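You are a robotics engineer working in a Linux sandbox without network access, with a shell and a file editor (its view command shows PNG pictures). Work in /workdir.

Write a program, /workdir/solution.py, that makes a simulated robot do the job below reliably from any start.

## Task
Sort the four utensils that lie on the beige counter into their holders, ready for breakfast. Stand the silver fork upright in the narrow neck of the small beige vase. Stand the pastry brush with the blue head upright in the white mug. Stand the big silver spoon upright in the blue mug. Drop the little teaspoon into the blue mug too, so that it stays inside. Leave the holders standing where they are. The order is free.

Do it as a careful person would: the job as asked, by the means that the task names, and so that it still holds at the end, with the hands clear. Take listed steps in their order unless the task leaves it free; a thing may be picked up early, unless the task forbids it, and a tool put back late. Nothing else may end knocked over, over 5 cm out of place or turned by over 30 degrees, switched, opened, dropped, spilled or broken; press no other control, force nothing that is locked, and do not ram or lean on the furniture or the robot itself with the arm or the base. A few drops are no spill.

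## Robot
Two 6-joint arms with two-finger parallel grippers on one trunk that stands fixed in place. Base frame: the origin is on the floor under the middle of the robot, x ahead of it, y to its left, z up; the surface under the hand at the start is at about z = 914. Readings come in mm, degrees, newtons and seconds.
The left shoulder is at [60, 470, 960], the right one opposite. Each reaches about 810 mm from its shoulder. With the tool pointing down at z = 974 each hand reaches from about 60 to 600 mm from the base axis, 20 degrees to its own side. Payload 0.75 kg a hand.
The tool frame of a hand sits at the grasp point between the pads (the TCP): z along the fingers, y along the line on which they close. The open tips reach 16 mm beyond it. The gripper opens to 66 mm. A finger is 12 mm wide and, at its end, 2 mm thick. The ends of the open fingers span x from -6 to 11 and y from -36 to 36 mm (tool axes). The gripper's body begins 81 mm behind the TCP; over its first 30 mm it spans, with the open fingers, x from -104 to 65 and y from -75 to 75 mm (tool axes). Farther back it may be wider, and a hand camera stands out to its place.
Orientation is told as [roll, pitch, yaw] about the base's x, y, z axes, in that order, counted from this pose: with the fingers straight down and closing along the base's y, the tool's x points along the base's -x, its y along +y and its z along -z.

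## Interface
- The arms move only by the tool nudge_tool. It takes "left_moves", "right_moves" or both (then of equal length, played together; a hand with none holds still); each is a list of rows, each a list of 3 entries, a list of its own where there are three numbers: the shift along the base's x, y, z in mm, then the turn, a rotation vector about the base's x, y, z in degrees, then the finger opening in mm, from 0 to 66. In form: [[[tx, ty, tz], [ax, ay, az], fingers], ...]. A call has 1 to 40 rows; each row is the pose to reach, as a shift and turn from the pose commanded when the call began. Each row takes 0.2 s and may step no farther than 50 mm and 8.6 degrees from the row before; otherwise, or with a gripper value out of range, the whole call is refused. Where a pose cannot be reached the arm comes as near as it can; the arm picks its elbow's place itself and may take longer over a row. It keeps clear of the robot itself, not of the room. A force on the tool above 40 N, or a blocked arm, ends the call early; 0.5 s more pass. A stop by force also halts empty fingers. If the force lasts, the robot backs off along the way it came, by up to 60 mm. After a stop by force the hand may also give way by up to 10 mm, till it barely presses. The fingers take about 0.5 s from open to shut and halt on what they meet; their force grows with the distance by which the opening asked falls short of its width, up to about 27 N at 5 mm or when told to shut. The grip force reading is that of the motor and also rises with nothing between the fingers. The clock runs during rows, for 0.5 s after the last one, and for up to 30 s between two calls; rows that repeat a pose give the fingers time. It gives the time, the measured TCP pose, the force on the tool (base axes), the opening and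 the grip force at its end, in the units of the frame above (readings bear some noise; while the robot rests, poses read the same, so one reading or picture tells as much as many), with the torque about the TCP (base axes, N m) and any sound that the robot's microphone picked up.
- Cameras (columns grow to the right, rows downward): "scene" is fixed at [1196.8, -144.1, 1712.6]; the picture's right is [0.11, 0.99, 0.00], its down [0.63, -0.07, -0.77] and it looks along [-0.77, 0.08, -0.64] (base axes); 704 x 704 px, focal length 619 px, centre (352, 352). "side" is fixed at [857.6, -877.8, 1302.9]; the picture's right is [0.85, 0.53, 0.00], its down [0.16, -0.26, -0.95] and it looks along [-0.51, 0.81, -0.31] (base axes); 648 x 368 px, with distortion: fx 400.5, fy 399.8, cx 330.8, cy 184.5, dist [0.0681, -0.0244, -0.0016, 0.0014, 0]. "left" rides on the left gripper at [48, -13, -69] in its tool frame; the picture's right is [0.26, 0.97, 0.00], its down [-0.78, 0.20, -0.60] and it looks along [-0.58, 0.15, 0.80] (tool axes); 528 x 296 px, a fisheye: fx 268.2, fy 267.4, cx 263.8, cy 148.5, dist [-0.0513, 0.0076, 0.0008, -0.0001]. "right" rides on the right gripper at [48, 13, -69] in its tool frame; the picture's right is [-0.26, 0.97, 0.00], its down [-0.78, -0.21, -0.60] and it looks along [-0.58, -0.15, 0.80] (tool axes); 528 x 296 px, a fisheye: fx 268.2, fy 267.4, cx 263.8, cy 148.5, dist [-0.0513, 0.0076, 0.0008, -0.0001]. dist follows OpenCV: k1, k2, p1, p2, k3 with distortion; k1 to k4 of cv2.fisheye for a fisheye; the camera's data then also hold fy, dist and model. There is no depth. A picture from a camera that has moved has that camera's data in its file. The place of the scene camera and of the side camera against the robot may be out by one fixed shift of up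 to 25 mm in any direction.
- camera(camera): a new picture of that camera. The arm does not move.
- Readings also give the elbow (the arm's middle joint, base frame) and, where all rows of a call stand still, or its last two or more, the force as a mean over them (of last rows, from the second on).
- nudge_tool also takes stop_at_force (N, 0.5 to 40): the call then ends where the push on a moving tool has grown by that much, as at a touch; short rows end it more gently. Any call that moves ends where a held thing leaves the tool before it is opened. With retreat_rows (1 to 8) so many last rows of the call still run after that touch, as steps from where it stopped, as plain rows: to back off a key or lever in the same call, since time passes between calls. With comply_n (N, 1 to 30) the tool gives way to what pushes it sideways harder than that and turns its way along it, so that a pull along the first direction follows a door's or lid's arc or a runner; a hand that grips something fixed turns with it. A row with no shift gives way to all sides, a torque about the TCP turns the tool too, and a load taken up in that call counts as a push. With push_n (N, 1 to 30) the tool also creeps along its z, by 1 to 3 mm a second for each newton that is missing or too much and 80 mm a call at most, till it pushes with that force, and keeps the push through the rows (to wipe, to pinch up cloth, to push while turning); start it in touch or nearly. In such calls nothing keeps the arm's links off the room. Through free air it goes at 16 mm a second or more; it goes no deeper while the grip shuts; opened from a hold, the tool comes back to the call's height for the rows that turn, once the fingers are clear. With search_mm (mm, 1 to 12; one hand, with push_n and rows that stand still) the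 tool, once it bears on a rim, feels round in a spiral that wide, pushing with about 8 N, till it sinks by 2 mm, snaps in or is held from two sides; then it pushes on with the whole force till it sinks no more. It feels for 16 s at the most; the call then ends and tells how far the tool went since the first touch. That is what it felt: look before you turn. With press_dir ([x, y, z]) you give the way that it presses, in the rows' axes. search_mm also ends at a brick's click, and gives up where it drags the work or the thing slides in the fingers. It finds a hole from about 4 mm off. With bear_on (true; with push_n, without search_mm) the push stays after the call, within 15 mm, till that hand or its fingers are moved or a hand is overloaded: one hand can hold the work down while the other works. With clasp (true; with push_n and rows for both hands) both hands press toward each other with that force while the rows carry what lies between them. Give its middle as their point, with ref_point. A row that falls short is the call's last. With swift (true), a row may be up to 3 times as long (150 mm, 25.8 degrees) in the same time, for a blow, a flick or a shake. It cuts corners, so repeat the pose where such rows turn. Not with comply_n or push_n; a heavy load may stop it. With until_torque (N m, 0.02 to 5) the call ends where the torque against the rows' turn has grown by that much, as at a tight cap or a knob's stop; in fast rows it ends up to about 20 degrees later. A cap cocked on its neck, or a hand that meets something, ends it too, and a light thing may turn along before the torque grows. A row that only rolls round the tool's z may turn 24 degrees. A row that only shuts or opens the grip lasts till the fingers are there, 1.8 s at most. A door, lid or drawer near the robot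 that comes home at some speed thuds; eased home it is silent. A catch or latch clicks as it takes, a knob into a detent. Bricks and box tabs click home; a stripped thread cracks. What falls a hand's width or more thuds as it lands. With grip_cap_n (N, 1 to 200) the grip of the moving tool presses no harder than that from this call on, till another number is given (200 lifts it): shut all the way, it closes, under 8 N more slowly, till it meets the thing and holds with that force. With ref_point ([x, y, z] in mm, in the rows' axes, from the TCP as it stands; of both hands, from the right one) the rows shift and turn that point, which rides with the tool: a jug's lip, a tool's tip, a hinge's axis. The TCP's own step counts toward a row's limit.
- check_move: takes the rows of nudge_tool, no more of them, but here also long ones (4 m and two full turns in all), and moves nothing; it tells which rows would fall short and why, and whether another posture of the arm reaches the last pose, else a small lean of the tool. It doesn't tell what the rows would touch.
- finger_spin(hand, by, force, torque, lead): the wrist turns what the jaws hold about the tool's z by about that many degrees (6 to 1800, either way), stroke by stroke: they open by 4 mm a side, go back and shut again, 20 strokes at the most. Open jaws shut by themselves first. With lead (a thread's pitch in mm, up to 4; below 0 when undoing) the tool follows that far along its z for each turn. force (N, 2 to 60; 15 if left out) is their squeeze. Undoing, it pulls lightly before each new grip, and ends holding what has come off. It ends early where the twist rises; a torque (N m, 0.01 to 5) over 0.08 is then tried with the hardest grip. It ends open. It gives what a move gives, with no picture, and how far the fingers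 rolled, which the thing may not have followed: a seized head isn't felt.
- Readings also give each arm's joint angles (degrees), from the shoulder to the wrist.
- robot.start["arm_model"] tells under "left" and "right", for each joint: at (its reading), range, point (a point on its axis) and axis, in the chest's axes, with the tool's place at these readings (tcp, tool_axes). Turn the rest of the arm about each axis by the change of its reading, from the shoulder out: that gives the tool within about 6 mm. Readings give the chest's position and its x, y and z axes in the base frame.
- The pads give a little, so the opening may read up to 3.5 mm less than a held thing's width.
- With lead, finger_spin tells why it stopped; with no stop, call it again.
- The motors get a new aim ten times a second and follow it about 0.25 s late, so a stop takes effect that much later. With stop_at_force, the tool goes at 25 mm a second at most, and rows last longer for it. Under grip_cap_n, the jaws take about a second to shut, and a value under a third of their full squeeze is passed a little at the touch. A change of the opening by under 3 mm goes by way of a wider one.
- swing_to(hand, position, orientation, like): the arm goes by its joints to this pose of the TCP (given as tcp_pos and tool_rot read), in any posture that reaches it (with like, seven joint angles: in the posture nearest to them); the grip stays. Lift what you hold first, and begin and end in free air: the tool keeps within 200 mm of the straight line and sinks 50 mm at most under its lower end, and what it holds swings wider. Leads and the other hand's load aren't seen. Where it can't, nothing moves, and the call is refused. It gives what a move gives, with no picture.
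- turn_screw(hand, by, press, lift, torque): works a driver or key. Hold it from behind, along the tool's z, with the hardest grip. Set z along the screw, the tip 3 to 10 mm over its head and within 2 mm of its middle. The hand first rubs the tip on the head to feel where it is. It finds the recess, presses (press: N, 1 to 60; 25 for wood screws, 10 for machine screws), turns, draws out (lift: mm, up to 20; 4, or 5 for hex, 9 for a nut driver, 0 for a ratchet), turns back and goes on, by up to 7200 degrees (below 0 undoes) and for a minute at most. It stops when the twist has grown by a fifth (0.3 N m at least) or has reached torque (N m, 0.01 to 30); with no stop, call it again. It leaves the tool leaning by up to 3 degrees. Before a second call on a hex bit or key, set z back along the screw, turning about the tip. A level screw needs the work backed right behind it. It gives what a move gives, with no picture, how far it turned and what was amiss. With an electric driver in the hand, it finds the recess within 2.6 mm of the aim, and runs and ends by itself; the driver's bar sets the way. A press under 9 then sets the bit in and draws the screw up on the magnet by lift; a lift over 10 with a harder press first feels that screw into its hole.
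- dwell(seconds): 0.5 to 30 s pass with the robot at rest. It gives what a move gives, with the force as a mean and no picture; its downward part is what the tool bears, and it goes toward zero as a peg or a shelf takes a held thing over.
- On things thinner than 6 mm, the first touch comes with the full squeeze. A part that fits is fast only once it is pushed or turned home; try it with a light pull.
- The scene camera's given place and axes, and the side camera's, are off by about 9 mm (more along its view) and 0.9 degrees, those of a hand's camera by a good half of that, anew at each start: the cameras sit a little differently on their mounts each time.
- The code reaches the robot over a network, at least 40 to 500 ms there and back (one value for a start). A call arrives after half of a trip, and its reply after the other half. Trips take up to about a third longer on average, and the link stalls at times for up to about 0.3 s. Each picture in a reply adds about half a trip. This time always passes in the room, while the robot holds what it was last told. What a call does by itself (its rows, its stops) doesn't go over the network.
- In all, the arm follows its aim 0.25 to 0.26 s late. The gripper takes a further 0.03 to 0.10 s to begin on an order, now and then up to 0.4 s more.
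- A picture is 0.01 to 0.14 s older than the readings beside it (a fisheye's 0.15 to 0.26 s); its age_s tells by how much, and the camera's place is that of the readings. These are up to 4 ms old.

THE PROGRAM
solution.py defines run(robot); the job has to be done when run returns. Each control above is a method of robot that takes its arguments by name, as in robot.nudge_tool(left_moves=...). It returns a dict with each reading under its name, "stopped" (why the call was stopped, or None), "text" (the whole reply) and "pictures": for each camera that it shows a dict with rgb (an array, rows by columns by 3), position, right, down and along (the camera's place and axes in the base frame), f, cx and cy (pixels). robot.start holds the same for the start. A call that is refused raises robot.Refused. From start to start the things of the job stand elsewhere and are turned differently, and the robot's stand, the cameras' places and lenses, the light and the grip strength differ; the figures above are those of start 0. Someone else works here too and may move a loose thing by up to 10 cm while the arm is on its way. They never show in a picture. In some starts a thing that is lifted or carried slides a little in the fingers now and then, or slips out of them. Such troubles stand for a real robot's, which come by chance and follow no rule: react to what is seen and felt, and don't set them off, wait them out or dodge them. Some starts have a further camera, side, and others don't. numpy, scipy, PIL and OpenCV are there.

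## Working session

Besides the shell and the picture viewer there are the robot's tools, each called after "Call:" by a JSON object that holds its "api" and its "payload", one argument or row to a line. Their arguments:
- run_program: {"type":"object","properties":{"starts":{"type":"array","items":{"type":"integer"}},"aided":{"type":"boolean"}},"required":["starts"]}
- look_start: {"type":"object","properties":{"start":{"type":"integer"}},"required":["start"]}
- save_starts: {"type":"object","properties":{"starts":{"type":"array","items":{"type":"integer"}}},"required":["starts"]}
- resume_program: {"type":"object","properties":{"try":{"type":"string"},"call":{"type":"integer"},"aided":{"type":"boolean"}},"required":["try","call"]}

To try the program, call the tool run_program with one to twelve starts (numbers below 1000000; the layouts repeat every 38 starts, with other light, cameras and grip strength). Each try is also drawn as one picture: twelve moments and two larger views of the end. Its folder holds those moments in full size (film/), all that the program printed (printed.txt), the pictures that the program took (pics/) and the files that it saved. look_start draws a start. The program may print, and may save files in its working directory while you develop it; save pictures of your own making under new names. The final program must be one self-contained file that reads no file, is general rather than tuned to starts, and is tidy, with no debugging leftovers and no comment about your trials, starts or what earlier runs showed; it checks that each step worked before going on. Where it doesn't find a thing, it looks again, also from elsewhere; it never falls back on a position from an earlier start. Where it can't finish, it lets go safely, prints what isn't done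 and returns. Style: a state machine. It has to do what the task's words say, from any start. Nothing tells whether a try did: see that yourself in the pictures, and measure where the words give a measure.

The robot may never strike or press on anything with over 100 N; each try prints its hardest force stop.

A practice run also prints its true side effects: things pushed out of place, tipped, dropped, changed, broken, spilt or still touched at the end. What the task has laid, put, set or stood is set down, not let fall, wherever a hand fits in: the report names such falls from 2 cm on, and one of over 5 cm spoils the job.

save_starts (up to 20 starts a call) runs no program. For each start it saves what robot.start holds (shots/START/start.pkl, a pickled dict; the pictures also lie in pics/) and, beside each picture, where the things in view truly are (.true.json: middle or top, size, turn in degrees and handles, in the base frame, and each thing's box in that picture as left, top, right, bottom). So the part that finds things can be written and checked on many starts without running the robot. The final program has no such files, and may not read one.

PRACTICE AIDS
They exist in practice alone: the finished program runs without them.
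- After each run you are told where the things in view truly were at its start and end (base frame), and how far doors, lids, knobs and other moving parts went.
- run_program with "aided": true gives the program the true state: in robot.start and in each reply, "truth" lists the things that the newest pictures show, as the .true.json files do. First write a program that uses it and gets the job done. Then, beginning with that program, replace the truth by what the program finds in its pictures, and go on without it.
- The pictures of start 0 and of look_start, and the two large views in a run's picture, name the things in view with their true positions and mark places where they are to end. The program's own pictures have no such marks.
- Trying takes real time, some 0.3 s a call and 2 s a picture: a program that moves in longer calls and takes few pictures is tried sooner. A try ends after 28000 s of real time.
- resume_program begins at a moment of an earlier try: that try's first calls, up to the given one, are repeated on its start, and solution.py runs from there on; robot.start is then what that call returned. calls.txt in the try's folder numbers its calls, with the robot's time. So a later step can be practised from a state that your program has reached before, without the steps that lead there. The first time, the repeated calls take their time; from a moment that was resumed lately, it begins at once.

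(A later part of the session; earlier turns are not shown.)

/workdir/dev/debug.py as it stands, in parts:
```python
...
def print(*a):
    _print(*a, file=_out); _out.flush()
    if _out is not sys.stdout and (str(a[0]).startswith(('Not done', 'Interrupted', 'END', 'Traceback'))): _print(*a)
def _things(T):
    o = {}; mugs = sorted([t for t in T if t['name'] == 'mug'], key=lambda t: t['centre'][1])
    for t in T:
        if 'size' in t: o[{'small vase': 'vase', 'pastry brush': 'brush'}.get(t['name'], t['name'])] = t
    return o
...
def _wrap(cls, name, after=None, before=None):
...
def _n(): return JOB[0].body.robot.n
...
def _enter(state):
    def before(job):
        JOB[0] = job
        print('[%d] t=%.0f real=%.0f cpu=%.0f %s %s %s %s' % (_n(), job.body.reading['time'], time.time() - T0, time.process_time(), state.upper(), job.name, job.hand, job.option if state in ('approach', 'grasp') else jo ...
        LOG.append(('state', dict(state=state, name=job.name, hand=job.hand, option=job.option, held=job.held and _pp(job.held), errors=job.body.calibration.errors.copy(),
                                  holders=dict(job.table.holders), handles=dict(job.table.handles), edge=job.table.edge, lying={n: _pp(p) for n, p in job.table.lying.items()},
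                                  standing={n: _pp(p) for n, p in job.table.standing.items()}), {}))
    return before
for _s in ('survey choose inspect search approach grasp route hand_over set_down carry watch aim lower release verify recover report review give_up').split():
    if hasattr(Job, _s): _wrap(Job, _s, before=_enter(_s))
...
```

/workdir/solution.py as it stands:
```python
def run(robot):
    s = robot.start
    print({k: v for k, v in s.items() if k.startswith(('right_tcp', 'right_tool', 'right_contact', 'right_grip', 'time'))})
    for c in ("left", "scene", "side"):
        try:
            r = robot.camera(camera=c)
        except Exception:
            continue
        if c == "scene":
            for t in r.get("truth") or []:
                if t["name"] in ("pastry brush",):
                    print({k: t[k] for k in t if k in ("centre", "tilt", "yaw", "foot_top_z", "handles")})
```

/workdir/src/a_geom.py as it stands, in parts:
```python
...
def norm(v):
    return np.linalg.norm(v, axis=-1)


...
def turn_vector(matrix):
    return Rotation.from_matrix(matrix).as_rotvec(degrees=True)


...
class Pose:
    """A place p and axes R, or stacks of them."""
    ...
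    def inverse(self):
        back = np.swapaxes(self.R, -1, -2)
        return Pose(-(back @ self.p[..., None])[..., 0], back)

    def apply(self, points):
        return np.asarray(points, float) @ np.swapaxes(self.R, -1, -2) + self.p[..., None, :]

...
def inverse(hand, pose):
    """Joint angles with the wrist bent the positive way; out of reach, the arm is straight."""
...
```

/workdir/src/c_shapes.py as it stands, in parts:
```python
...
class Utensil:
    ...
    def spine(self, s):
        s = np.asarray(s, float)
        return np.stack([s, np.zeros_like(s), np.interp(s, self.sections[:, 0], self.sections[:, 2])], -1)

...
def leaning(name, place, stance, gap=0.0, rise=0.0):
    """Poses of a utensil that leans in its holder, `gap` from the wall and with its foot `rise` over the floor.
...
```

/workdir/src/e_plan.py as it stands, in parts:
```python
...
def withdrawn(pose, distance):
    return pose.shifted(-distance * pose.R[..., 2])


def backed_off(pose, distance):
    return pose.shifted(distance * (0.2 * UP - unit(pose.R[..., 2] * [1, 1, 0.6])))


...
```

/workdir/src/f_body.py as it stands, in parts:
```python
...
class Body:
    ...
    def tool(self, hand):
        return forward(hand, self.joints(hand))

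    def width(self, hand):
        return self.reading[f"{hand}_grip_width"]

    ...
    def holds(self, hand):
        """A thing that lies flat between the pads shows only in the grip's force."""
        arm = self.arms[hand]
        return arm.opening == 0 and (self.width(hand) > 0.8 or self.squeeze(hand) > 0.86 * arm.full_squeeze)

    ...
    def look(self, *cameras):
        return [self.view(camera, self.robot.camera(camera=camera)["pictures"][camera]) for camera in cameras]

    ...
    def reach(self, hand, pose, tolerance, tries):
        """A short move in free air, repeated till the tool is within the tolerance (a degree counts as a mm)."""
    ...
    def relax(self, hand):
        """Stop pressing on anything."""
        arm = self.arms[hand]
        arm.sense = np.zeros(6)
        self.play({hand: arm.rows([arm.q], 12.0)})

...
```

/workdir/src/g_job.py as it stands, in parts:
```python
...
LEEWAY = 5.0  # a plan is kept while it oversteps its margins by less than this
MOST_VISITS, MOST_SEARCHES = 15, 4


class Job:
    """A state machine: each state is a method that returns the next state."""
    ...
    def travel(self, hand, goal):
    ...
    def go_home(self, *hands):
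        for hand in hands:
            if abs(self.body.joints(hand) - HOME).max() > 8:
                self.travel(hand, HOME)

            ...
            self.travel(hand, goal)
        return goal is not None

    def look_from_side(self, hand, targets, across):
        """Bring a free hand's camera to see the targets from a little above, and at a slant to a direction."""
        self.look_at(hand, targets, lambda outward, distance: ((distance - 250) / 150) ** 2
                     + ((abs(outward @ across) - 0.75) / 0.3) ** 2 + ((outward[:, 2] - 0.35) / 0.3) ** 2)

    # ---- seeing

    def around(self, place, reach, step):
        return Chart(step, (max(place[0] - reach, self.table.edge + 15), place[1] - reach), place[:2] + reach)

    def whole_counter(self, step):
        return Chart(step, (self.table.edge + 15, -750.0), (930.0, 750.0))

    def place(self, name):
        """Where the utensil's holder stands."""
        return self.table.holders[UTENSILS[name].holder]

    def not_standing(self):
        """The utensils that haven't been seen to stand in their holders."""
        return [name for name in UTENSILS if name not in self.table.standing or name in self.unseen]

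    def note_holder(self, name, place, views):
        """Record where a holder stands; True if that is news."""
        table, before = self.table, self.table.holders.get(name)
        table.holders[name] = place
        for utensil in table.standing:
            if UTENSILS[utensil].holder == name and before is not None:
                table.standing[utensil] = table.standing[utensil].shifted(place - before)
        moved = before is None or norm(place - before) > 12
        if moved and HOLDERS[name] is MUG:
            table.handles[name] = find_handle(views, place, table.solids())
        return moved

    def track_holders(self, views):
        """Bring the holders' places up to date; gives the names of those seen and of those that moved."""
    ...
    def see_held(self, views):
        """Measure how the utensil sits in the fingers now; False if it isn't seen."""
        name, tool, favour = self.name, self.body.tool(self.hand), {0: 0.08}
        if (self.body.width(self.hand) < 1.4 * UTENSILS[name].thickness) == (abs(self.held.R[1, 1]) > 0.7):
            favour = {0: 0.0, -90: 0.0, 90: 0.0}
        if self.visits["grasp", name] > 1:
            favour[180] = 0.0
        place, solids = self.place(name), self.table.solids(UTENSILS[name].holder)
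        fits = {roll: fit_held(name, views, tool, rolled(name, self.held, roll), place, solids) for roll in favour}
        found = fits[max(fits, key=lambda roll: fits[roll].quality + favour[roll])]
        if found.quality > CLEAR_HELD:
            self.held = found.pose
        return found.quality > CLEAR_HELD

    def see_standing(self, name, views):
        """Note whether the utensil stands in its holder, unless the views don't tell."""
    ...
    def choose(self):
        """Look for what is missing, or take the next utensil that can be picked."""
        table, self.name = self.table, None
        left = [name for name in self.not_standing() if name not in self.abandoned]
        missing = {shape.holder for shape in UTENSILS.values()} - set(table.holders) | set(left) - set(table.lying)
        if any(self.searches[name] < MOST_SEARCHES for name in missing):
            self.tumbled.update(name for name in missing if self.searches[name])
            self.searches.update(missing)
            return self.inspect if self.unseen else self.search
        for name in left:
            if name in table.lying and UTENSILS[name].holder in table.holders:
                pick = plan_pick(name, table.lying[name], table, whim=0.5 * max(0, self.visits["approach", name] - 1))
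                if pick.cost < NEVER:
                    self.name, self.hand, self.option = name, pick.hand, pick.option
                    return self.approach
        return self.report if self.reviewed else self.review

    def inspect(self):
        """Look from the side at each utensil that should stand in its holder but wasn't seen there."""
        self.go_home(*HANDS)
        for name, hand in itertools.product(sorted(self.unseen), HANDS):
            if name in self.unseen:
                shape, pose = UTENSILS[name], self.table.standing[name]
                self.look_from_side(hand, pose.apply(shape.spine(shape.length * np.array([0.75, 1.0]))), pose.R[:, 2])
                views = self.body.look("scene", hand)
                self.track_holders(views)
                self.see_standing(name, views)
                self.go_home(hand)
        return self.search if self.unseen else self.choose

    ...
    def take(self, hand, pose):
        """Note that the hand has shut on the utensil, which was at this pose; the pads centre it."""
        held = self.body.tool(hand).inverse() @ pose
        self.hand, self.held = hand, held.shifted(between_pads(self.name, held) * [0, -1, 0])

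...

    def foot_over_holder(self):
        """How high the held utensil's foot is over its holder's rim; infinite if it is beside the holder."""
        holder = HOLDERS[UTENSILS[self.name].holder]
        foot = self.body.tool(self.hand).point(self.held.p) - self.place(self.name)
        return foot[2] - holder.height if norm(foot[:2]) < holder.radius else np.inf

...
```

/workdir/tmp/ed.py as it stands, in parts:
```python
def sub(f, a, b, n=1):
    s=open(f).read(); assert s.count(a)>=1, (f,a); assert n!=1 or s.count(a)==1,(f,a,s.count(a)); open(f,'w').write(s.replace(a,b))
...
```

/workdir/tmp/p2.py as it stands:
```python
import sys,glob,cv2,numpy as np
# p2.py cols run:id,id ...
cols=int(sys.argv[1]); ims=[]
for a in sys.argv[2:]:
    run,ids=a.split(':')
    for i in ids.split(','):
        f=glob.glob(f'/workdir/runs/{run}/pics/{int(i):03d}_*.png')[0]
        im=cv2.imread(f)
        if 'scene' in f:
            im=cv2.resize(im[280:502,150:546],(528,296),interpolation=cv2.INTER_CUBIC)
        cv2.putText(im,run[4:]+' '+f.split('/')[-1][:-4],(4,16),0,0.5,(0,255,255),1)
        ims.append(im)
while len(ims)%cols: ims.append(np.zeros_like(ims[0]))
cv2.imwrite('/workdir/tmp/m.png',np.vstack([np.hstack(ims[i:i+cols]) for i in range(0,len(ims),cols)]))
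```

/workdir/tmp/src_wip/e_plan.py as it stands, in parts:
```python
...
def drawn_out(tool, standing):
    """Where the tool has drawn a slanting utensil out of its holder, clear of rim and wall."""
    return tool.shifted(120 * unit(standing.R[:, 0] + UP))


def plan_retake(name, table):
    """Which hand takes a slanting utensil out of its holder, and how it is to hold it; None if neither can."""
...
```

Call:
{"api": "resume_program", "payload": {
  "try": "015_start228",
  "call": 93,
  "aided": true
}}

```text
start 228: the program ran to its end; ended at 224 s after 3 calls; force stops 0; side effects: none; picture: runs/016_start228/film.png
truly, at the start (base frame, mm): spoon middle [590.0, 141.0, 923.0], turned 172.0 degrees; mug middle [430.0, 31.0, 961.0], turned 27.0 degrees; fork middle [513.0, -432.0, 925.0], turned 77.0 degrees; small vase middle [688.0, -122.0, 959.0], turned -78.0 degrees; pastry brush middle [571.0, -205.0, 920.0], turned -179.0 degrees; mug middle [552.0, -118.0, 961.0], turned 3.0 degrees; teaspoon middle [459.0, 263.0, 921.0], turned 40.0 degrees
truly, at the end (base frame, mm): spoon middle [590.0, 141.0, 923.0], turned 172.0 degrees; mug middle [430.0, 31.0, 961.0], turned 27.0 degrees; fork middle [678.0, -138.0, 1015.0], turned -145.0 degrees; small vase middle [688.0, -122.0, 959.0], turned -78.0 degrees; pastry brush middle [523.0, -150.0, 1023.0], turned -110.0 degrees; mug middle [552.0, -118.0, 961.0], turned 3.0 degrees; teaspoon middle [459.0, 263.0, 921.0], turned 40.0 degrees; dial middle [828.0, 50.0, 962.0], turned to 0.0 degrees (shut 0.0, open 355.0); kitchen timer middle [828.0, 50.0, 931.0], turned -90.0 degrees
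truly, parts that move: dial turns from 0 (shut) to 355 (open) degrees: 0 at the start, 0 to 0 on the way, 0 at the end; utensil drawer slides from 0 (shut) to 380 (open) mm: 0 at the start, 0 to 0 on the way, 0 at the end; cutlery drawer slides from 0 (shut) to 380 (open) mm: 0 at the start, 0 to 0 on the way, 0 at the end; towel drawer slides from 0 (shut) to 380 (open) mm: 0 at the start, 0 to 0 on the way, 0 at the end
{'time': 223.3, 'right_tcp_pos': [513.2, -161.1, 1053.1], 'right_tool_rot': [-5.6, 55.9, -123.0], 'right_contact_force': [1.4, -1.5, -0.8], 'right_grip_width': 46.3, 'right_grip_force': 0.1}
{'centre': [523.0, -150.0, 1023.0], 'yaw': -110.0, 'tilt': 99, 'foot_top_z': [920.0, 1126.0], 'handles': [[525.0, -144.0, 985.0]]}
```

Call:
{"api": "resume_program", "payload": {
  "try": "015_start228",
  "call": 94,
  "aided": true
}}

```text
start 228: the program ran to its end; ended at 226 s after 3 calls; force stops 0; side effects: none; picture: runs/017_start228/film.png
truly, at the start (base frame, mm): spoon middle [590.0, 141.0, 923.0], turned 172.0 degrees; mug middle [430.0, 31.0, 961.0], turned 27.0 degrees; fork middle [513.0, -432.0, 925.0], turned 77.0 degrees; small vase middle [688.0, -122.0, 959.0], turned -78.0 degrees; pastry brush middle [571.0, -205.0, 920.0], turned -179.0 degrees; mug middle [552.0, -118.0, 961.0], turned 3.0 degrees; teaspoon middle [459.0, 263.0, 921.0], turned 40.0 degrees
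truly, at the end (base frame, mm): spoon middle [590.0, 141.0, 923.0], turned 172.0 degrees; mug middle [430.0, 31.0, 961.0], turned 27.0 degrees; fork middle [678.0, -138.0, 1015.0], turned -145.0 degrees; small vase middle [688.0, -122.0, 959.0], turned -78.0 degrees; pastry brush middle [523.0, -150.0, 1023.0], turned -110.0 degrees; mug middle [552.0, -118.0, 961.0], turned 3.0 degrees; teaspoon middle [459.0, 263.0, 921.0], turned 40.0 degrees; dial middle [828.0, 50.0, 962.0], turned to 0.0 degrees (shut 0.0, open 355.0); kitchen timer middle [828.0, 50.0, 931.0], turned -90.0 degrees
truly, parts that move: dial turns from 0 (shut) to 355 (open) degrees: 0 at the start, 0 to 0 on the way, 0 at the end
{'time': 225.7, 'right_tcp_pos': [495.4, -201.8, 1081.7], 'right_tool_rot': [-5.1, 56.4, -122.4], 'right_contact_force': [16.8, 6.3, 1.6], 'right_grip_width': 46.3, 'right_grip_force': 0.1}
{'centre': [523.0, -150.0, 1023.0], 'yaw': -110.0, 'tilt': 99, 'foot_top_z': [920.0, 1126.0], 'handles': [[525.0, -144.0, 985.0]]}
```

Call:
{"api": "resume_program", "payload": {
  "try": "015_start258",
  "call": 91,
  "aided": true
}}

```text
start 258: the program ran to its end; ended at 211 s after 3 calls; force stops 0; side effects: none; picture: runs/018_start258/film.png
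truly, at the start (base frame, mm): spoon middle [355.0, 97.0, 923.0], turned -179.0 degrees; mug middle [412.0, 21.0, 961.0], turned 180.0 degrees; fork middle [462.0, -336.0, 925.0], turned 65.0 degrees; small vase middle [590.0, -42.0, 959.0], turned -162.0 degrees; pastry brush middle [477.0, -195.0, 920.0], turned 171.0 degrees; mug middle [391.0, -83.0, 961.0], turned 173.0 degrees; teaspoon middle [592.0, 208.0, 921.0], turned 50.0 degrees
truly, at the end (base frame, mm): spoon middle [355.0, 97.0, 923.0], turned -179.0 degrees; mug middle [412.0, 21.0, 961.0], turned 180.0 degrees; fork middle [587.0, -61.0, 1008.0], turned -98.0 degrees; small vase middle [590.0, -42.0, 959.0], turned -162.0 degrees; pastry brush middle [416.0, -118.0, 1023.0], turned -79.0 degrees; mug middle [391.0, -83.0, 961.0], turned 173.0 degrees; teaspoon middle [592.0, 208.0, 921.0], turned 50.0 degrees; dial middle [730.0, 61.0, 962.0], turned to 0.0 degrees (shut 0.0, open 355.0); kitchen timer middle [730.0, 61.0, 931.0], turned -90.0 degrees; utensil drawer middle [486.0, 112.0, 751.0], slid to 0.0 (shut 0.0, open 380.0); towel drawer middle [486.0, -393.0, 751.0], slid to 0.0 (shut 0.0, open 380.0)
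truly, parts that move: dial turns from 0 (shut) to 355 (open) degrees: 0 at the start, 0 to 0 on the way, 0 at the end; utensil drawer slides from 0 (shut) to 380 (open) mm: 0 at the start, 0 to 0 on the way, 0 at the end; towel drawer slides from 0 (shut) to 380 (open) mm: 0 at the start, 0 to 0 on the way, 0 at the end
{'time': 210.1, 'right_tcp_pos': [420.7, -129.0, 1042.6], 'right_tool_rot': [176.4, -73.1, -76.7], 'right_contact_force': [-1.1, -0.4, -1.6], 'right_grip_width': 45.6, 'right_grip_force': 0.0}
{'centre': [416.0, -118.0, 1023.0], 'yaw': -79.0, 'tilt': 101, 'foot_top_z': [920.0, 1125.0], 'handles': [[414.0, -110.0, 985.0]]}
```

Call:
{"api": "resume_program", "payload": {
  "try": "015_start258",
  "call": 92,
  "aided": true
}}

```text
start 258: the program ran to its end; ended at 213 s after 3 calls; force stops 0; side effects: none; picture: runs/019_start258/film.png
truly, at the start (base frame, mm): spoon middle [355.0, 97.0, 923.0], turned -179.0 degrees; mug middle [412.0, 21.0, 961.0], turned 180.0 degrees; fork middle [462.0, -336.0, 925.0], turned 65.0 degrees; small vase middle [590.0, -42.0, 959.0], turned -162.0 degrees; pastry brush middle [477.0, -195.0, 920.0], turned 171.0 degrees; mug middle [391.0, -83.0, 961.0], turned 173.0 degrees; teaspoon middle [592.0, 208.0, 921.0], turned 50.0 degrees
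truly, at the end (base frame, mm): spoon middle [355.0, 97.0, 923.0], turned -179.0 degrees; mug middle [412.0, 21.0, 961.0], turned 180.0 degrees; fork middle [587.0, -61.0, 1008.0], turned -98.0 degrees; small vase middle [590.0, -42.0, 959.0], turned -162.0 degrees; pastry brush middle [416.0, -118.0, 1023.0], turned -79.0 degrees; mug middle [391.0, -83.0, 961.0], turned 173.0 degrees; teaspoon middle [592.0, 208.0, 921.0], turned 50.0 degrees; towel drawer middle [486.0, -393.0, 751.0], slid to 0.0 (shut 0.0, open 380.0); dial middle [730.0, 61.0, 962.0], turned to 0.0 degrees (shut 0.0, open 355.0); kitchen timer middle [730.0, 61.0, 931.0], turned -90.0 degrees; utensil drawer middle [486.0, 112.0, 751.0], slid to 0.0 (shut 0.0, open 380.0)
truly, parts that move: dial turns from 0 (shut) to 355 (open) degrees: 0 at the start, 0 to 0 on the way, 0 at the end; utensil drawer slides from 0 (shut) to 380 (open) mm: 0 at the start, 0 to 0 on the way, 0 at the end; towel drawer slides from 0 (shut) to 380 (open) mm: 0 at the start, 0 to 0 on the way, 0 at the end
{'time': 212.5, 'right_tcp_pos': [430.3, -177.2, 1042.5], 'right_tool_rot': [175.4, -73.2, -75.8], 'right_contact_force': [11.6, 3.9, -7.4], 'right_grip_width': 45.6, 'right_grip_force': 0.0}
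{'centre': [416.0, -118.0, 1023.0], 'yaw': -79.0, 'tilt': 101, 'foot_top_z': [920.0, 1125.0], 'handles': [[414.0, -110.0, 985.0]]}
```

```bash
cd /workdir && cp tmp/final_013.py solution.py && python tmp/p2.py 3 015_start258:100,110,111,99,109,196
```

```text
(no output)
```

View /workdir/tmp/m.png

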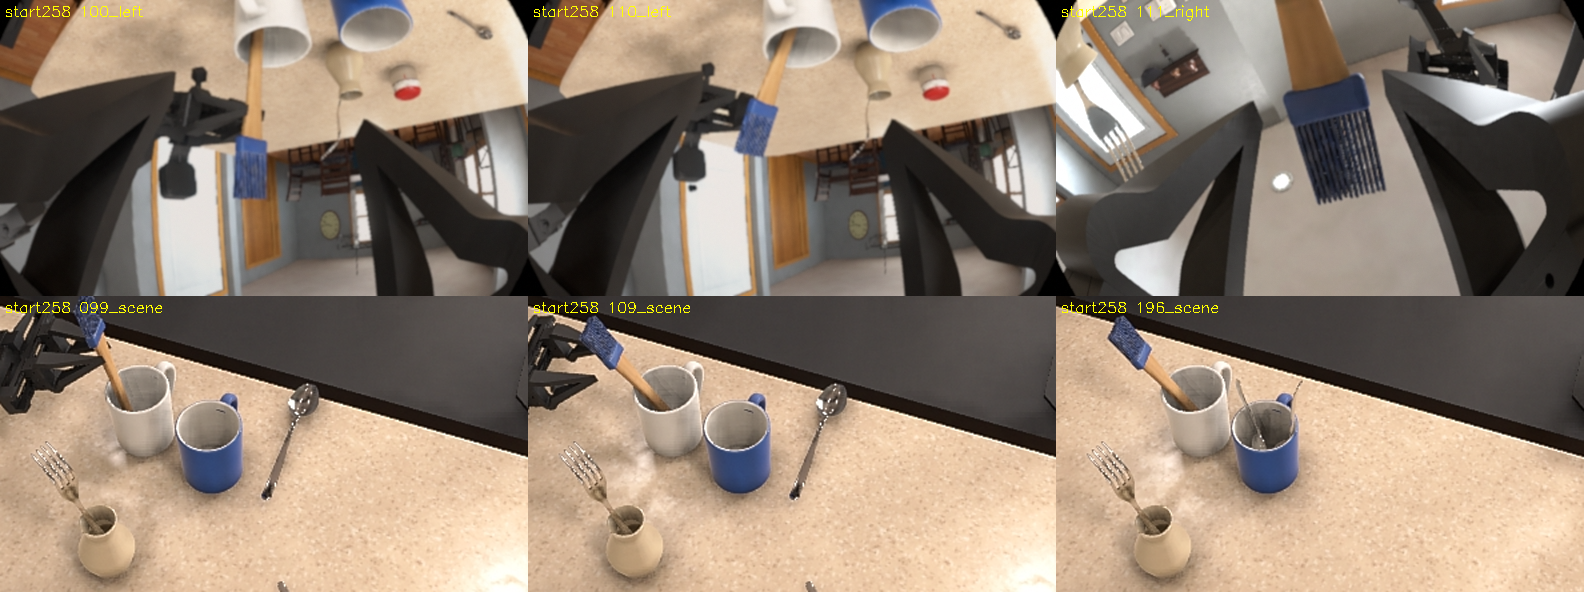

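```bash
cd /workdir && cp tmp/src_wip/*.py src/ && cp tmp/debug_wip.py dev/debug.py && grep -n "^def \|^class " src/d_sight.py && sed -n '/^class Sighting/,/^def fit_holder/p' src/d_sight.py | head -90; sed -n '/^def rolled/,$p' src/d_sight.py; ls dev; cat tmp/ed.py
```

```text
10:def edge_field(rgb, sigma, mask=None):
20:def own_fingers(view):
28:def cover(view, solids):
52:def is_blue(rgb):
56:def is_red(rgb):
61:class Sighting:
68:class Evidence:
148:def from_above(views, chart, height, solids, feature):
162:def level_edges(view, pixels, shown):
166:def level_stains(view, pixels, shown):
176:def rim_kernel(shape, step):
183:def stain_kernel(shape, step, yaw):
193:def likely_places(image, chart, kernels, count):
207:def counter_edge(scene):
216:def upright_at(xy):
220:def fit_holder(name, views, xy, solids):
238:def find_holder(name, views, chart, solids):
245:def find_handle(views, place, solids):
257:def lying_at(shape, roll):
267:def nearest_rest(shape, axes):
271:def place_of(name, lying):
275:def fit_lying(name, views, place, solids, roll):
286:def overlap(name, pose, other, other_pose):
292:def find_lying(names, views, chart, solids, known, tumbled):
309:def mouth_of(name, place):
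314:def between_pads(name, held):
320:def fit_held(name, views, tool, held, place, solids):
336:def rolled(name, held, roll):
344:def fit_standing(name, views, place, solids, stance):
class Sighting:
    pose: Pose
    quality: float
    seen: float
    values: np.ndarray = None


class Evidence:
    """What some views tell about a thing that is near the given pose.

    If the thing may be in a holder, `mouth` gives the middle and the radius of that holder's opening.
    """

    def __init__(self, views, outline, pose, solids, mouth=None):
        self.parts, self.mouth = [], mouth
        for view in views:
            ends, depth = outline(view, pose), cover(view, solids)
            middles = pose.apply(ends.mean(0))
            far = norm(middles - view.pose.p)
            if (sample(depth, view.project(middles), cv2.INTER_NEAREST) > far).mean() > 0.1:
                self.parts.append((view, ends, depth, far))

    def through_mouth(self, view, points):
        """Whether the points are above the rim, or seen through the opening."""
        middle, radius = self.mouth
        depth, sight = middle[2] - points[..., 2:], view.pose.p - points
        crossing = points + sight * depth / np.maximum(sight[..., 2:], 1.0)
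        return (depth[..., 0] < 0) | ((norm(crossing - middle) < radius) & (depth[..., 0] < 2 * radius))

    def measure(self, poses, slack):
        """For each pose: how well edges run along its outline, and how much of that is in sight."""
        agreement = seen = np.zeros(len(poses.p))
        for view, ends, depth, far in self.parts:
            pixel = far.mean() / view.focal[0]
            sigma = max(0.7, round(slack / pixel * 2) / 2)
            if sigma not in view.cache:
                view.cache[sigma] = edge_field(view.rgb, sigma)
            first, last = view.project(poses.apply(ends[0])), view.project(poses.apply(ends[1]))
            u, v = np.moveaxis(unit(last - first), -1, 0)
            edges = sample(view.cache[sigma], (first + last) / 2)
            along = np.tanh(edges[..., 0] * (v * v - u * u) - edges[..., 1] * 2 * u * v)
            shown = (sample(depth, (first + last) / 2, cv2.INTER_NEAREST) > far) * 1.5 / (0.3 + pixel)
            if self.mouth:
                shown *= self.through_mouth(view, poses.apply(ends.mean(0)))
            agreement, seen = agreement + (along * shown).mean(1), seen + shown.mean(1)
        return agreement, seen

    def scores(self, poses, slack):
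        agreement, seen = self.measure(poses, slack)
        return agreement - CHANCE * seen

    def climb(self, pose_of, start, spans):
        """Refines parameters, three at a time, as far as the views give a reason to; and tells what is then seen."""
        values, blocks = start, []
        for first in range(0, len(spans), 3):
            blocks.append(np.unique(STEPS @ np.eye(3, len(spans), first), axis=0) * spans)
        for scale, slack in ((1.0, 2.5), (0.5, 1.5), (0.25, 1.0), (0.1, 1.0)):
            for steps in blocks:
                trials = values + scale * steps
                scores = self.scores(pose_of(trials), slack) - 0.01 * norm((trials - start) / spans) ** 2
                values = trials[scores.argmax()]
        agreement, seen = self.measure(pose_of(values[None]), 1.0)
        return Sighting(pose_of(values), agreement[0] / (seen[0] + 0.1), seen[0], values)

    def search(self, pose_of, trials, spans, expected, doubt=np.inf):
        """Refines what is expected and the most promising of many trials; those must be clearly better to win."""
        def surprise(values):
            return 0.02 * norm((values - expected) / doubt) ** 2

        found, scores = [self.climb(pose_of, expected, spans)], self.scores(pose_of(trials), 2.5) - surprise(trials)
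        for _ in range(5):
            start = trials[scores.argmax()]
            found.append(self.climb(pose_of, start, spans))
            scores[abs((trials - start) / spans).max(1) < 1.6] = -np.inf
        weights = np.array([(one.quality - CHANCE) * one.seen - surprise(one.values) for one in found])
        return found[weights.argmax() if weights.max() > 1.25 * weights[0] + 0.08 else 0]

    def share(self, test, points):
        """The part of these points' sightings whose colour passes the test; a middling one if they are hidden."""
        passed, seen = 0.1, 0.3
        for view, _, depth, _ in self.parts:
            pixels = view.project(points(view))
            shown = sample(depth, pixels, cv2.INTER_NEAREST) > norm(points(view) - view.pose.p)
            passed, seen = passed + (shown & test(sample(view.rgb, pixels))).sum(), seen + shown.sum()
        return passed / seen


def from_above(views, chart, height, solids, feature):
    """A feature of all views, laid together on a level plane; steep and near views count most."""
    points = chart.points(COUNTER + height)
def rolled(name, held, roll):
    """A held utensil's pose, turned about its length between the pads; turned on edge, they press its spine flat."""
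    pivot = Pose(between_pads(name, held), np.eye(3))
    behind, ahead = UTENSILS[name].spine(held.inverse().point(pivot.p)[0] + np.array([-6.0, 6.0]))
    axis = held.R @ unit((ahead - behind) * [1, 0, abs(sind(roll))])
    return pivot.adjusted(np.r_[0, 0, 0, roll * axis]) @ pivot.inverse() @ held


def fit_standing(name, views, place, solids, stance):
    """The pose of a utensil that stands in its holder, where it was last in the given stance."""
    shape, holder = UTENSILS[name], HOLDERS[UTENSILS[name].holder]
    evidence = Evidence(views, shape.outline, leaning(name, place, stance), solids, mouth_of(name, place))
    most = np.degrees(np.arctan((holder.bore + holder.radius - 5) / holder.depth)) + 3
    trials = choices(np.arange(0, 360, 6), np.arange(2, most, 2), np.arange(0, 360, 45)).T
    return evidence.search(lambda trial: leaning(name, place, np.moveaxis(trial, -1, 0)),
                           trials, [6.0, 2.0, 25.0], stance[:3])
base.py
base2.py
debug.py
kin.py
layouts.py
probe.py
variants.py
def sub(f, a, b, n=1):
    s=open(f).read(); assert s.count(a)>=1, (f,a); assert n!=1 or s.count(a)==1,(f,a,s.count(a)); open(f,'w').write(s.replace(a,b))
def between(f, a, b, new):
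    s=open(f).read(); i=s.index(a); j=s.index(b,i) if b else len(s); open(f,'w').write(s[:i]+new+s[j:])
```

```bash
cd /workdir && cat dev/variants.py | head -40; PYTHONPATH=tmp python - <<'E'
from ed import *
f='src/g_job.py'
sub(f,'''MOST_VISITS, MOST_SEARCHES = 15, 4
''','''MOST_LEAN = {"brush": 24.0, "spoon": 27.0}  # a mug is wide enough to let these slide to more of a slant
MOST_VISITS, MOST_SEARCHES, MOST_RETAKES = 15, 4, 3
''')
sub(f,'''    def note_holder(self''','''    def slanting(self):
        """The utensils that are in their holders, but not upright."""
        return [name for name in MOST_LEAN if name not in self.not_standing() and self.stances[name][1] > MOST_LEAN[name]]

    def note_holder(self''')
sub(f,'''    # ---- seeing
''','''    def look_at_standing(self, hand, name):
        shape, pose = UTENSILS[name], self.table.standing[name]
        self.look_from_side(hand, pose.apply(shape.spine(shape.length * np.array([0.75, 1.0]))), pose.R[:, 2])

    # ---- seeing
''')
sub(f,'''                shape, pose = UTENSILS[name], self.table.standing[name]
                self.look_from_side(hand, pose.apply(shape.spine(shape.length * np.array([0.75, 1.0]))), pose.R[:, 2])
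''','''                self.look_at_standing(hand, name)
''')
sub(f,'''        """Look for what is missing, or take the next utensil that can be picked."""''',
'''        """Look for what is missing, put right what slants, or take the next utensil that can be picked."""''')
sub(f,'''        for name in left:
            if name in table.lying and''','''        for name in self.slanting():
            if name not in self.abandoned and self.visits["retake", name] < MOST_RETAKES:
                self.name = name
                return self.retake
        for name in left:
            if name in table.lying and''')
sub(f,'''        if self.visits["grasp", name] > 1:
''','''        if self.visits["grasp", name] + self.visits["retake", name] > 1:
''')
sub(f,'''    def foot_over_holder(self):''','''    def retake(self):
        """Take a slanting utensil by its neck and draw it out of its holder, to stand it anew."""
        body, table, name = self.body, self.table, self.name
        plan = plan_retake(name, table)
        if plan is None:
            return self.choose
        hand, grip = plan
        pose = planned = table.standing[name] @ grip.inverse()
        self.reviewed = False
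        self.go_home(*HANDS)
        self.look_at_standing(OTHER[hand], name)
        body.arms[hand].opening = AJAR
        self.travel(hand, inverse(hand, withdrawn(pose, 70.0)))
        for distance in (70.0, 35.0):
            body.reach(hand, withdrawn(pose, distance), 4.0, 2)
            views = body.look("scene", *HANDS)
            self.track_holders(views)
            self.see_standing(name, views)
            pose = Pose((table.standing[name] @ grip.inverse()).p, planned.R)
            askew = norm(turn_vector(table.standing[name].R @ (planned @ grip).R.T))
            if name not in self.slanting() or norm(pose.p - planned.p) > 15 or askew > 25:
                body.reach(hand, withdrawn(planned, 70.0), 10.0, 1)
                return self.choose
        body.reach(hand, pose, 2.5, 3)
        body.relax(hand)
        body.grip(hand, 0.0)
        if not body.holds(hand):
            body.grip(hand, AJAR)
            body.reach(hand, withdrawn(pose, 70.0), 10.0, 1)
            return self.verify
        self.take(hand, table.standing.pop(name))
        body.reach(hand, drawn_out(body.tool(hand), pose @ grip), 10.0, 2)
        return self.route

    def foot_over_holder(self):''')
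sub('dev/debug.py','verify recover','verify retake recover')
E
cat > dev/v_cycle.py <<'E'


def variant(robot):
    global MOST_VISITS, MOST_RETAKES
    MOST_VISITS, MOST_RETAKES = 60, 9
    init, slanting = Job.__init__, Job.slanting
    def __init__(self, robot):
        init(self, robot); self.abandoned = {'fork', 'spoon', 'teaspoon'}
    Job.__init__ = __init__
    Job.slanting = lambda self: [] if 'brush' in self.not_standing() else ['brush']
    def peek(job, tag):
        t = _things(job.body.robot.camera(camera='scene')['truth'])
        b = t.get(job.name); m = np.array([x['centre'] for x in job.body.robot.truth if x['name'] == 'mug'][0])
        if b: print('   [%d] PEEK %s lean %d foot %s c %s' % (_n(), tag, abs(90 - abs(b['tilt'])), b['foot_top_z'], b['centre']))
    def release(self):
        body, name, hand = self.body, self.name, self.hand
        print('   RELEASE tcp-in-utensil', self.held.inverse().p, 'stance', self.stances[name])
        self.table.standing[name], self.held = leaning(name, self.place(name), self.stances[name]), None
        self.unseen.add(name)
        body.relax(hand); peek(self, 'down')
        body.grip(hand, body.width(hand) + 6.0); peek(self, 'parted')
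        body.grip(hand, AJAR); peek(self, 'open')
        body.reach(hand, backed_off(body.tool(hand), 50.0), 10.0, 2); peek(self, 'off')
        return self.verify
    Job.release = release
    _wrap(Job, 'release', before=_enter('release'))
E
./build.sh dev/v_cycle.py; awk 'length>120' src/*.py
```

```text
VASES = np.array([[688.0, -122.0], [613.0, 125.0], [615.0, 122.0], [580.0, 58.0], [666.0, 62.0], [617.0, 21.0], [536.0, -53.0], [670.0, 125.0], [590.0, -2.0], [674.0, 134.0], [670.0, -155.0], [685.0, 151.0], [520.0, 15.0], [630.0, 22.0], [577.0, 14.0], [555.0, 27.0], [609.0, -128.0], [631.0, 34.0], [604.0, -13.0], [645.0, -69.0]])
def layout(robot):
    c = [t["centre"][:2] for t in robot.start["truth"] if t["name"] == "small vase"][0]
    return int(norm(VASES - c).argmin())
def variant(robot):
    i = layout(robot)
    UTENSILS['fork'].stances = [[(3, 180, 0)], [(7, 0, 0)], [(1, 180, 0)], [(12, 0, 0)]][i % 4]
    UTENSILS['spoon'].stances = [[(5, 180, 0)], [(8, 0, 0)], [(2, 180, 0)], [(12, 0, 0)], [(9, 180, 0)], [(5, 0, 0)]][i % 6]
    print('VARIANT', i, UTENSILS['fork'].stances, UTENSILS['spoon'].stances)
2072 solution.py
        [posture_cost(hand, stage, hand_balls(AJAR), obstacles, 22.0, 7.0)[1] for stage in stages], 0) for hand in HANDS])
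        return [name for name in MOST_LEAN if name not in self.not_standing() and self.stances[name][1] > MOST_LEAN[name]]
```

Call:
{"api": "run_program", "payload": {
  "starts": [228,258,21,231],
  "aided": true
}}

```text
start 228: the program ran to its end; ended at 1041 s after 474 calls; force stops 0; side effects: none; picture: runs/020_start228/film.png
truly, at the start (base frame, mm): spoon middle [590.0, 141.0, 923.0], turned 172.0 degrees; mug middle [430.0, 31.0, 961.0], turned 27.0 degrees; fork middle [513.0, -432.0, 925.0], turned 77.0 degrees; small vase middle [688.0, -122.0, 959.0], turned -78.0 degrees; pastry brush middle [571.0, -205.0, 920.0], turned -179.0 degrees; mug middle [552.0, -118.0, 961.0], turned 3.0 degrees; teaspoon middle [459.0, 263.0, 921.0], turned 40.0 degrees
truly, at the end (base frame, mm): spoon middle [590.0, 141.0, 923.0], turned 172.0 degrees; mug middle [430.0, 31.0, 961.0], turned 27.0 degrees; fork middle [513.0, -432.0, 925.0], turned 77.0 degrees; small vase middle [688.0, -122.0, 959.0], turned -78.0 degrees; pastry brush middle [524.0, -154.0, 1023.0], turned -99.0 degrees; mug middle [551.0, -120.0, 961.0], turned 4.0 degrees; teaspoon middle [459.0, 263.0, 921.0], turned 40.0 degrees; cutlery drawer middle [486.0, 422.0, 751.0], slid to 0.0 (shut 0.0, open 380.0)
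truly, parts that move: dial turns from 0 (shut) to 355 (open) degrees: 0 at the start, 0 to 0 on the way, 0 at the end; cutlery drawer slides from 0 (shut) to 380 (open) mm: 0 at the start, 0 to 0 on the way, 0 at the end
Not done: the fork is not seen in the vase.
Not done: the spoon is not seen in the blue mug.
Not done: the teaspoon is not seen in the blue mug.
END real=2207 cpu=269 mem=490

start 258: the program ran to its end; ended at 1035 s after 464 calls; force stops 0; side effects: none; picture: runs/020_start258/film.png
truly, at the start (base frame, mm): spoon middle [355.0, 97.0, 923.0], turned -179.0 degrees; mug middle [412.0, 21.0, 961.0], turned 180.0 degrees; fork middle [462.0, -336.0, 925.0], turned 65.0 degrees; small vase middle [590.0, -42.0, 959.0], turned -162.0 degrees; pastry brush middle [477.0, -195.0, 920.0], turned 171.0 degrees; mug middle [391.0, -83.0, 961.0], turned 173.0 degrees; teaspoon middle [592.0, 208.0, 921.0], turned 50.0 degrees
truly, at the end (base frame, mm): spoon middle [355.0, 97.0, 923.0], turned -179.0 degrees; mug middle [412.0, 21.0, 961.0], turned 180.0 degrees; fork middle [462.0, -336.0, 925.0], turned 65.0 degrees; small vase middle [590.0, -42.0, 959.0], turned -162.0 degrees; pastry brush middle [427.0, -113.0, 1023.0], turned -63.0 degrees; mug middle [392.0, -83.0, 961.0], turned 172.0 degrees; teaspoon middle [592.0, 208.0, 921.0], turned 50.0 degrees; towel drawer middle [486.0, -393.0, 751.0], slid to 0.0 (shut 0.0, open 380.0)
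truly, parts that move: dial turns from 0 (shut) to 355 (open) degrees: 0 at the start, 0 to 0 on the way, 0 at the end; utensil drawer slides from 0 (shut) to 380 (open) mm: 0 at the start, 0 to 0 on the way, 0 at the end; towel drawer slides from 0 (shut) to 380 (open) mm: 0 at the start, 0 to 0 on the way, 0 at the end
Not done: the fork is not seen in the vase.
Not done: the spoon is not seen in the blue mug.
Not done: the teaspoon is not seen in the blue mug.
END real=2172 cpu=278 mem=469

start 21: the program ran to its end; ended at 1197 s after 454 calls; force stops 3, the hardest at 40 N; side effects: none; picture: runs/020_start21/film.png
truly, at the start (base frame, mm): spoon middle [447.0, 184.0, 923.0], turned -2.0 degrees; mug middle [426.0, 67.0, 961.0], turned -172.0 degrees; fork middle [341.0, -300.0, 925.0], turned -130.0 degrees; small vase middle [652.0, -94.0, 959.0], turned 93.0 degrees; pastry brush middle [450.0, -171.0, 920.0], turned 0.0 degrees; mug middle [485.0, -69.0, 961.0], turned 122.0 degrees; teaspoon middle [452.0, 276.0, 921.0], turned -29.0 degrees
truly, at the end (base frame, mm): spoon middle [447.0, 184.0, 923.0], turned -2.0 degrees; mug middle [426.0, 67.0, 961.0], turned -172.0 degrees; fork middle [341.0, -300.0, 925.0], turned -130.0 degrees; small vase middle [652.0, -94.0, 959.0], turned 93.0 degrees; pastry brush middle [450.0, -56.0, 1023.0], turned 155.0 degrees; mug middle [469.0, -59.0, 961.0], turned 117.0 degrees; teaspoon middle [452.0, 276.0, 921.0], turned -29.0 degrees
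truly, parts that move: dial turns from 0 (shut) to 355 (open) degrees: 0 at the start, 0 to 0 on the way, 0 at the end; utensil drawer slides from 0 (shut) to 380 (open) mm: 0 at the start, 0 to 0 on the way, 0 at the end
Interrupted in retake: stopped in row 8 (right hand): the force on the tool passed its limit at 40 N (the readings are from after the stop) (hand on the other arm); the commanded pose is now the measured one
Interrupted in recover: stopped in row 10 (right hand): the force on the tool passed its limit at 40 N (the readings are from after the stop) (hand on the other arm); the commanded pose is now the measured one
Interrupted in recover: the arm fell short
Interrupted in recover: stopped in row 3 (right hand): the force on the tool passed its limit at 40 N (the readings are from after the stop) (hand on the other arm); the commanded pose is now the measured one
Interrupted in recover: the arm fell short
Interrupted in carry: the arm fell short
Interrupted in retake: the arm fell short
Interrupted in recover: the arm fell short
Interrupted in recover: the arm fell short
Interrupted in recover: the arm fell short
Interrupted in recover: the arm fell short
Interrupted in recover: the arm fell short
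Interrupted in retake: the arm fell short
Interrupted in recover: the arm fell short
Interrupted in recover: the arm fell short
Interrupted in recover: the arm fell short
Interrupted in recover: the arm fell short
Interrupted in recover: the arm fell short
Not done: the fork is not seen in the vase.
Not done: the spoon is not seen in the blue mug.
Not done: the teaspoon is not seen in the blue mug.
END real=2286 cpu=254 mem=453

start 231: the program ran to its end; ended at 1130 s after 498 calls; force stops 0; side effects: none; picture: runs/020_start231/film.png
truly, at the start (base frame, mm): spoon middle [583.0, 214.0, 923.0], turned 101.0 degrees; mug middle [407.0, 141.0, 961.0], turned 122.0 degrees; fork middle [430.0, -285.0, 925.0], turned -179.0 degrees; small vase middle [580.0, 58.0, 959.0], turned -95.0 degrees; pastry brush middle [513.0, -177.0, 920.0], turned -156.0 degrees; mug middle [438.0, -20.0, 961.0], turned -18.0 degrees; teaspoon middle [337.0, 328.0, 921.0], turned -28.0 degrees
truly, at the end (base frame, mm): spoon middle [583.0, 214.0, 923.0], turned 101.0 degrees; mug middle [407.0, 141.0, 961.0], turned 122.0 degrees; fork middle [430.0, -285.0, 925.0], turned -179.0 degrees; small vase middle [580.0, 58.0, 959.0], turned -95.0 degrees; pastry brush middle [424.0, 20.0, 1023.0], turned 83.0 degrees; mug middle [438.0, -18.0, 961.0], turned -18.0 degrees; teaspoon middle [337.0, 328.0, 921.0], turned -28.0 degrees; cutlery drawer middle [486.0, 472.0, 751.0], slid to 0.0 (shut 0.0, open 380.0)
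truly, parts that move: dial turns from 0 (shut) to 355 (open) degrees: 0 at the start, 0 to 0 on the way, 0 at the end; utensil drawer slides from 0 (shut) to 380 (open) mm: 0 at the start, 0 to 0 on the way, 0 at the end; cutlery drawer slides from 0 (shut) to 380 (open) mm: 0 at the start, 0 to 0 on the way, 0 at the end
Not done: the fork is not seen in the vase.
Not done: the spoon is not seen in the blue mug.
Not done: the teaspoon is not seen in the blue mug.
END real=2301 cpu=287 mem=478
```

```bash
cd /workdir; for s in 228 258 21 231; do echo == $s; grep PEEK runs/020_start$s/debug.txt | awk '{printf "%s %s %s/%s  ", ($3=="down"? "\n"$1:""), $3,$5,$7} END{print ""}'; done; grep -n "STOPPED\|Interrupted" runs/020_start21/debug.txt | cut -c1-120 | head -8
```

```text
== 228

[53] down 7/[920.0,   parted 10/[920.0,   open 10/[920.0,   off 10/[920.0,  
[98] down 7/[920.0,   parted 8/[920.0,   open 8/[920.0,   off 8/[920.0,  
[144] down 7/[920.0,   parted 10/[920.0,   open 10/[920.0,   off 10/[920.0,  
[190] down 7/[920.0,   parted 9/[920.0,   open 9/[920.0,   off 9/[920.0,  
[235] down 7/[922.0,   parted 9/[920.0,   open 9/[920.0,   off 9/[920.0,  
[280] down 7/[920.0,   parted 10/[920.0,   open 10/[920.0,   off 10/[920.0,  
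[325] down 7/[921.0,   parted 9/[920.0,   open 9/[920.0,   off 9/[920.0,  
[371] down 7/[921.0,   parted 10/[920.0,   open 10/[920.0,   off 10/[920.0,  
[415] down 7/[921.0,   parted 9/[920.0,   open 9/[920.0,   off 9/[920.0,  
[460] down 7/[921.0,   parted 10/[920.0,   open 10/[920.0,   off 10/[920.0,  
== 258

[55] down 7/[921.0,   parted 10/[920.0,   open 10/[920.0,   off 10/[920.0,  
[98] down 6/[921.0,   parted 9/[920.0,   open 9/[920.0,   off 9/[920.0,  
[141] down 7/[921.0,   parted 12/[920.0,   open 12/[920.0,   off 12/[920.0,  
[184] down 7/[921.0,   parted 10/[920.0,   open 10/[920.0,   off 10/[920.0,  
[227] down 6/[921.0,   parted 9/[920.0,   open 9/[920.0,   off 9/[920.0,  
[273] down 7/[921.0,   parted 11/[920.0,   open 11/[920.0,   off 11/[920.0,  
[318] down 6/[921.0,   parted 10/[920.0,   open 10/[920.0,   off 10/[920.0,  
[361] down 7/[921.0,   parted 9/[920.0,   open 9/[920.0,   off 9/[920.0,  
[405] down 7/[921.0,   parted 8/[920.0,   open 8/[921.0,   off 8/[921.0,  
[450] down 7/[921.0,   parted 9/[920.0,   open 9/[920.0,   off 9/[920.0,  
== 21

[52] down 7/[920.0,   parted 11/[920.0,   open 11/[920.0,   off 11/[920.0,  
[125] down 8/[1002.0,   parted 7/[987.0,   open 8/[987.0,   off 90/[914.0,  
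[193] down 7/[920.0,   parted 10/[920.0,   open 10/[920.0,   off 10/[920.0,  
[255] down 7/[920.0,   parted 10/[920.0,   open 10/[920.0,   off 10/[920.0,  
[317] down 6/[921.0,   parted 9/[920.0,   open 9/[920.0,   off 9/[920.0,  
[360] down 6/[920.0,   parted 7/[919.0,   open 7/[918.0,   off 5/[917.0,  
[439] down 6/[920.0,   parted 8/[920.0,   open 8/[920.0,   off 8/[920.0,  
== 231

[54] down 6/[921.0,   parted 8/[920.0,   open 8/[920.0,   off 8/[920.0,  
[99] down 8/[921.0,   parted 9/[920.0,   open 9/[920.0,   off 9/[920.0,  
[147] down 8/[921.0,   parted 8/[921.0,   open 8/[921.0,   off 8/[921.0,  
[193] down 7/[920.0,   parted 8/[920.0,   open 8/[920.0,   off 8/[920.0,  
[248] down 16/[924.0,   parted 18/[920.0,   open 23/[920.0,   off 26/[920.0,  
[294] down 7/[921.0,   parted 9/[921.0,   open 9/[921.0,   off 9/[921.0,  
[348] down 6/[920.0,   parted 6/[920.0,   open 6/[920.0,   off 6/[920.0,  
[393] down 8/[921.0,   parted 11/[921.0,   open 11/[921.0,   off 11/[921.0,  
[438] down 8/[921.0,   parted 10/[921.0,   open 10/[921.0,   off 10/[921.0,  
[484] down 9/[921.0,   parted 11/[921.0,   open 11/[921.0,   off 11/[921.0,  
86:   [78] STOPPED stopped in row 8 (right hand): the force on the tool passed its limit at 40 N (the readings are from 
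87:Interrupted in retake: stopped in row 8 (right hand): the force on the tool passed its limit at 40 N (the readings ar
90:   [80] STOPPED stopped in row 10 (right hand): the force on the tool passed its limit at 40 N (the readings are from
91:Interrupted in recover: stopped in row 10 (right hand): the force on the tool passed its limit at 40 N (the readings 
94:Interrupted in recover: the arm fell short
97:   [84] STOPPED stopped in row 3 (right hand): the force on the tool passed its limit at 40 N (the readings are from 
98:Interrupted in recover: stopped in row 3 (right hand): the force on the tool passed its limit at 40 N (the readings a
101:Interrupted in recover: the arm fell short
```

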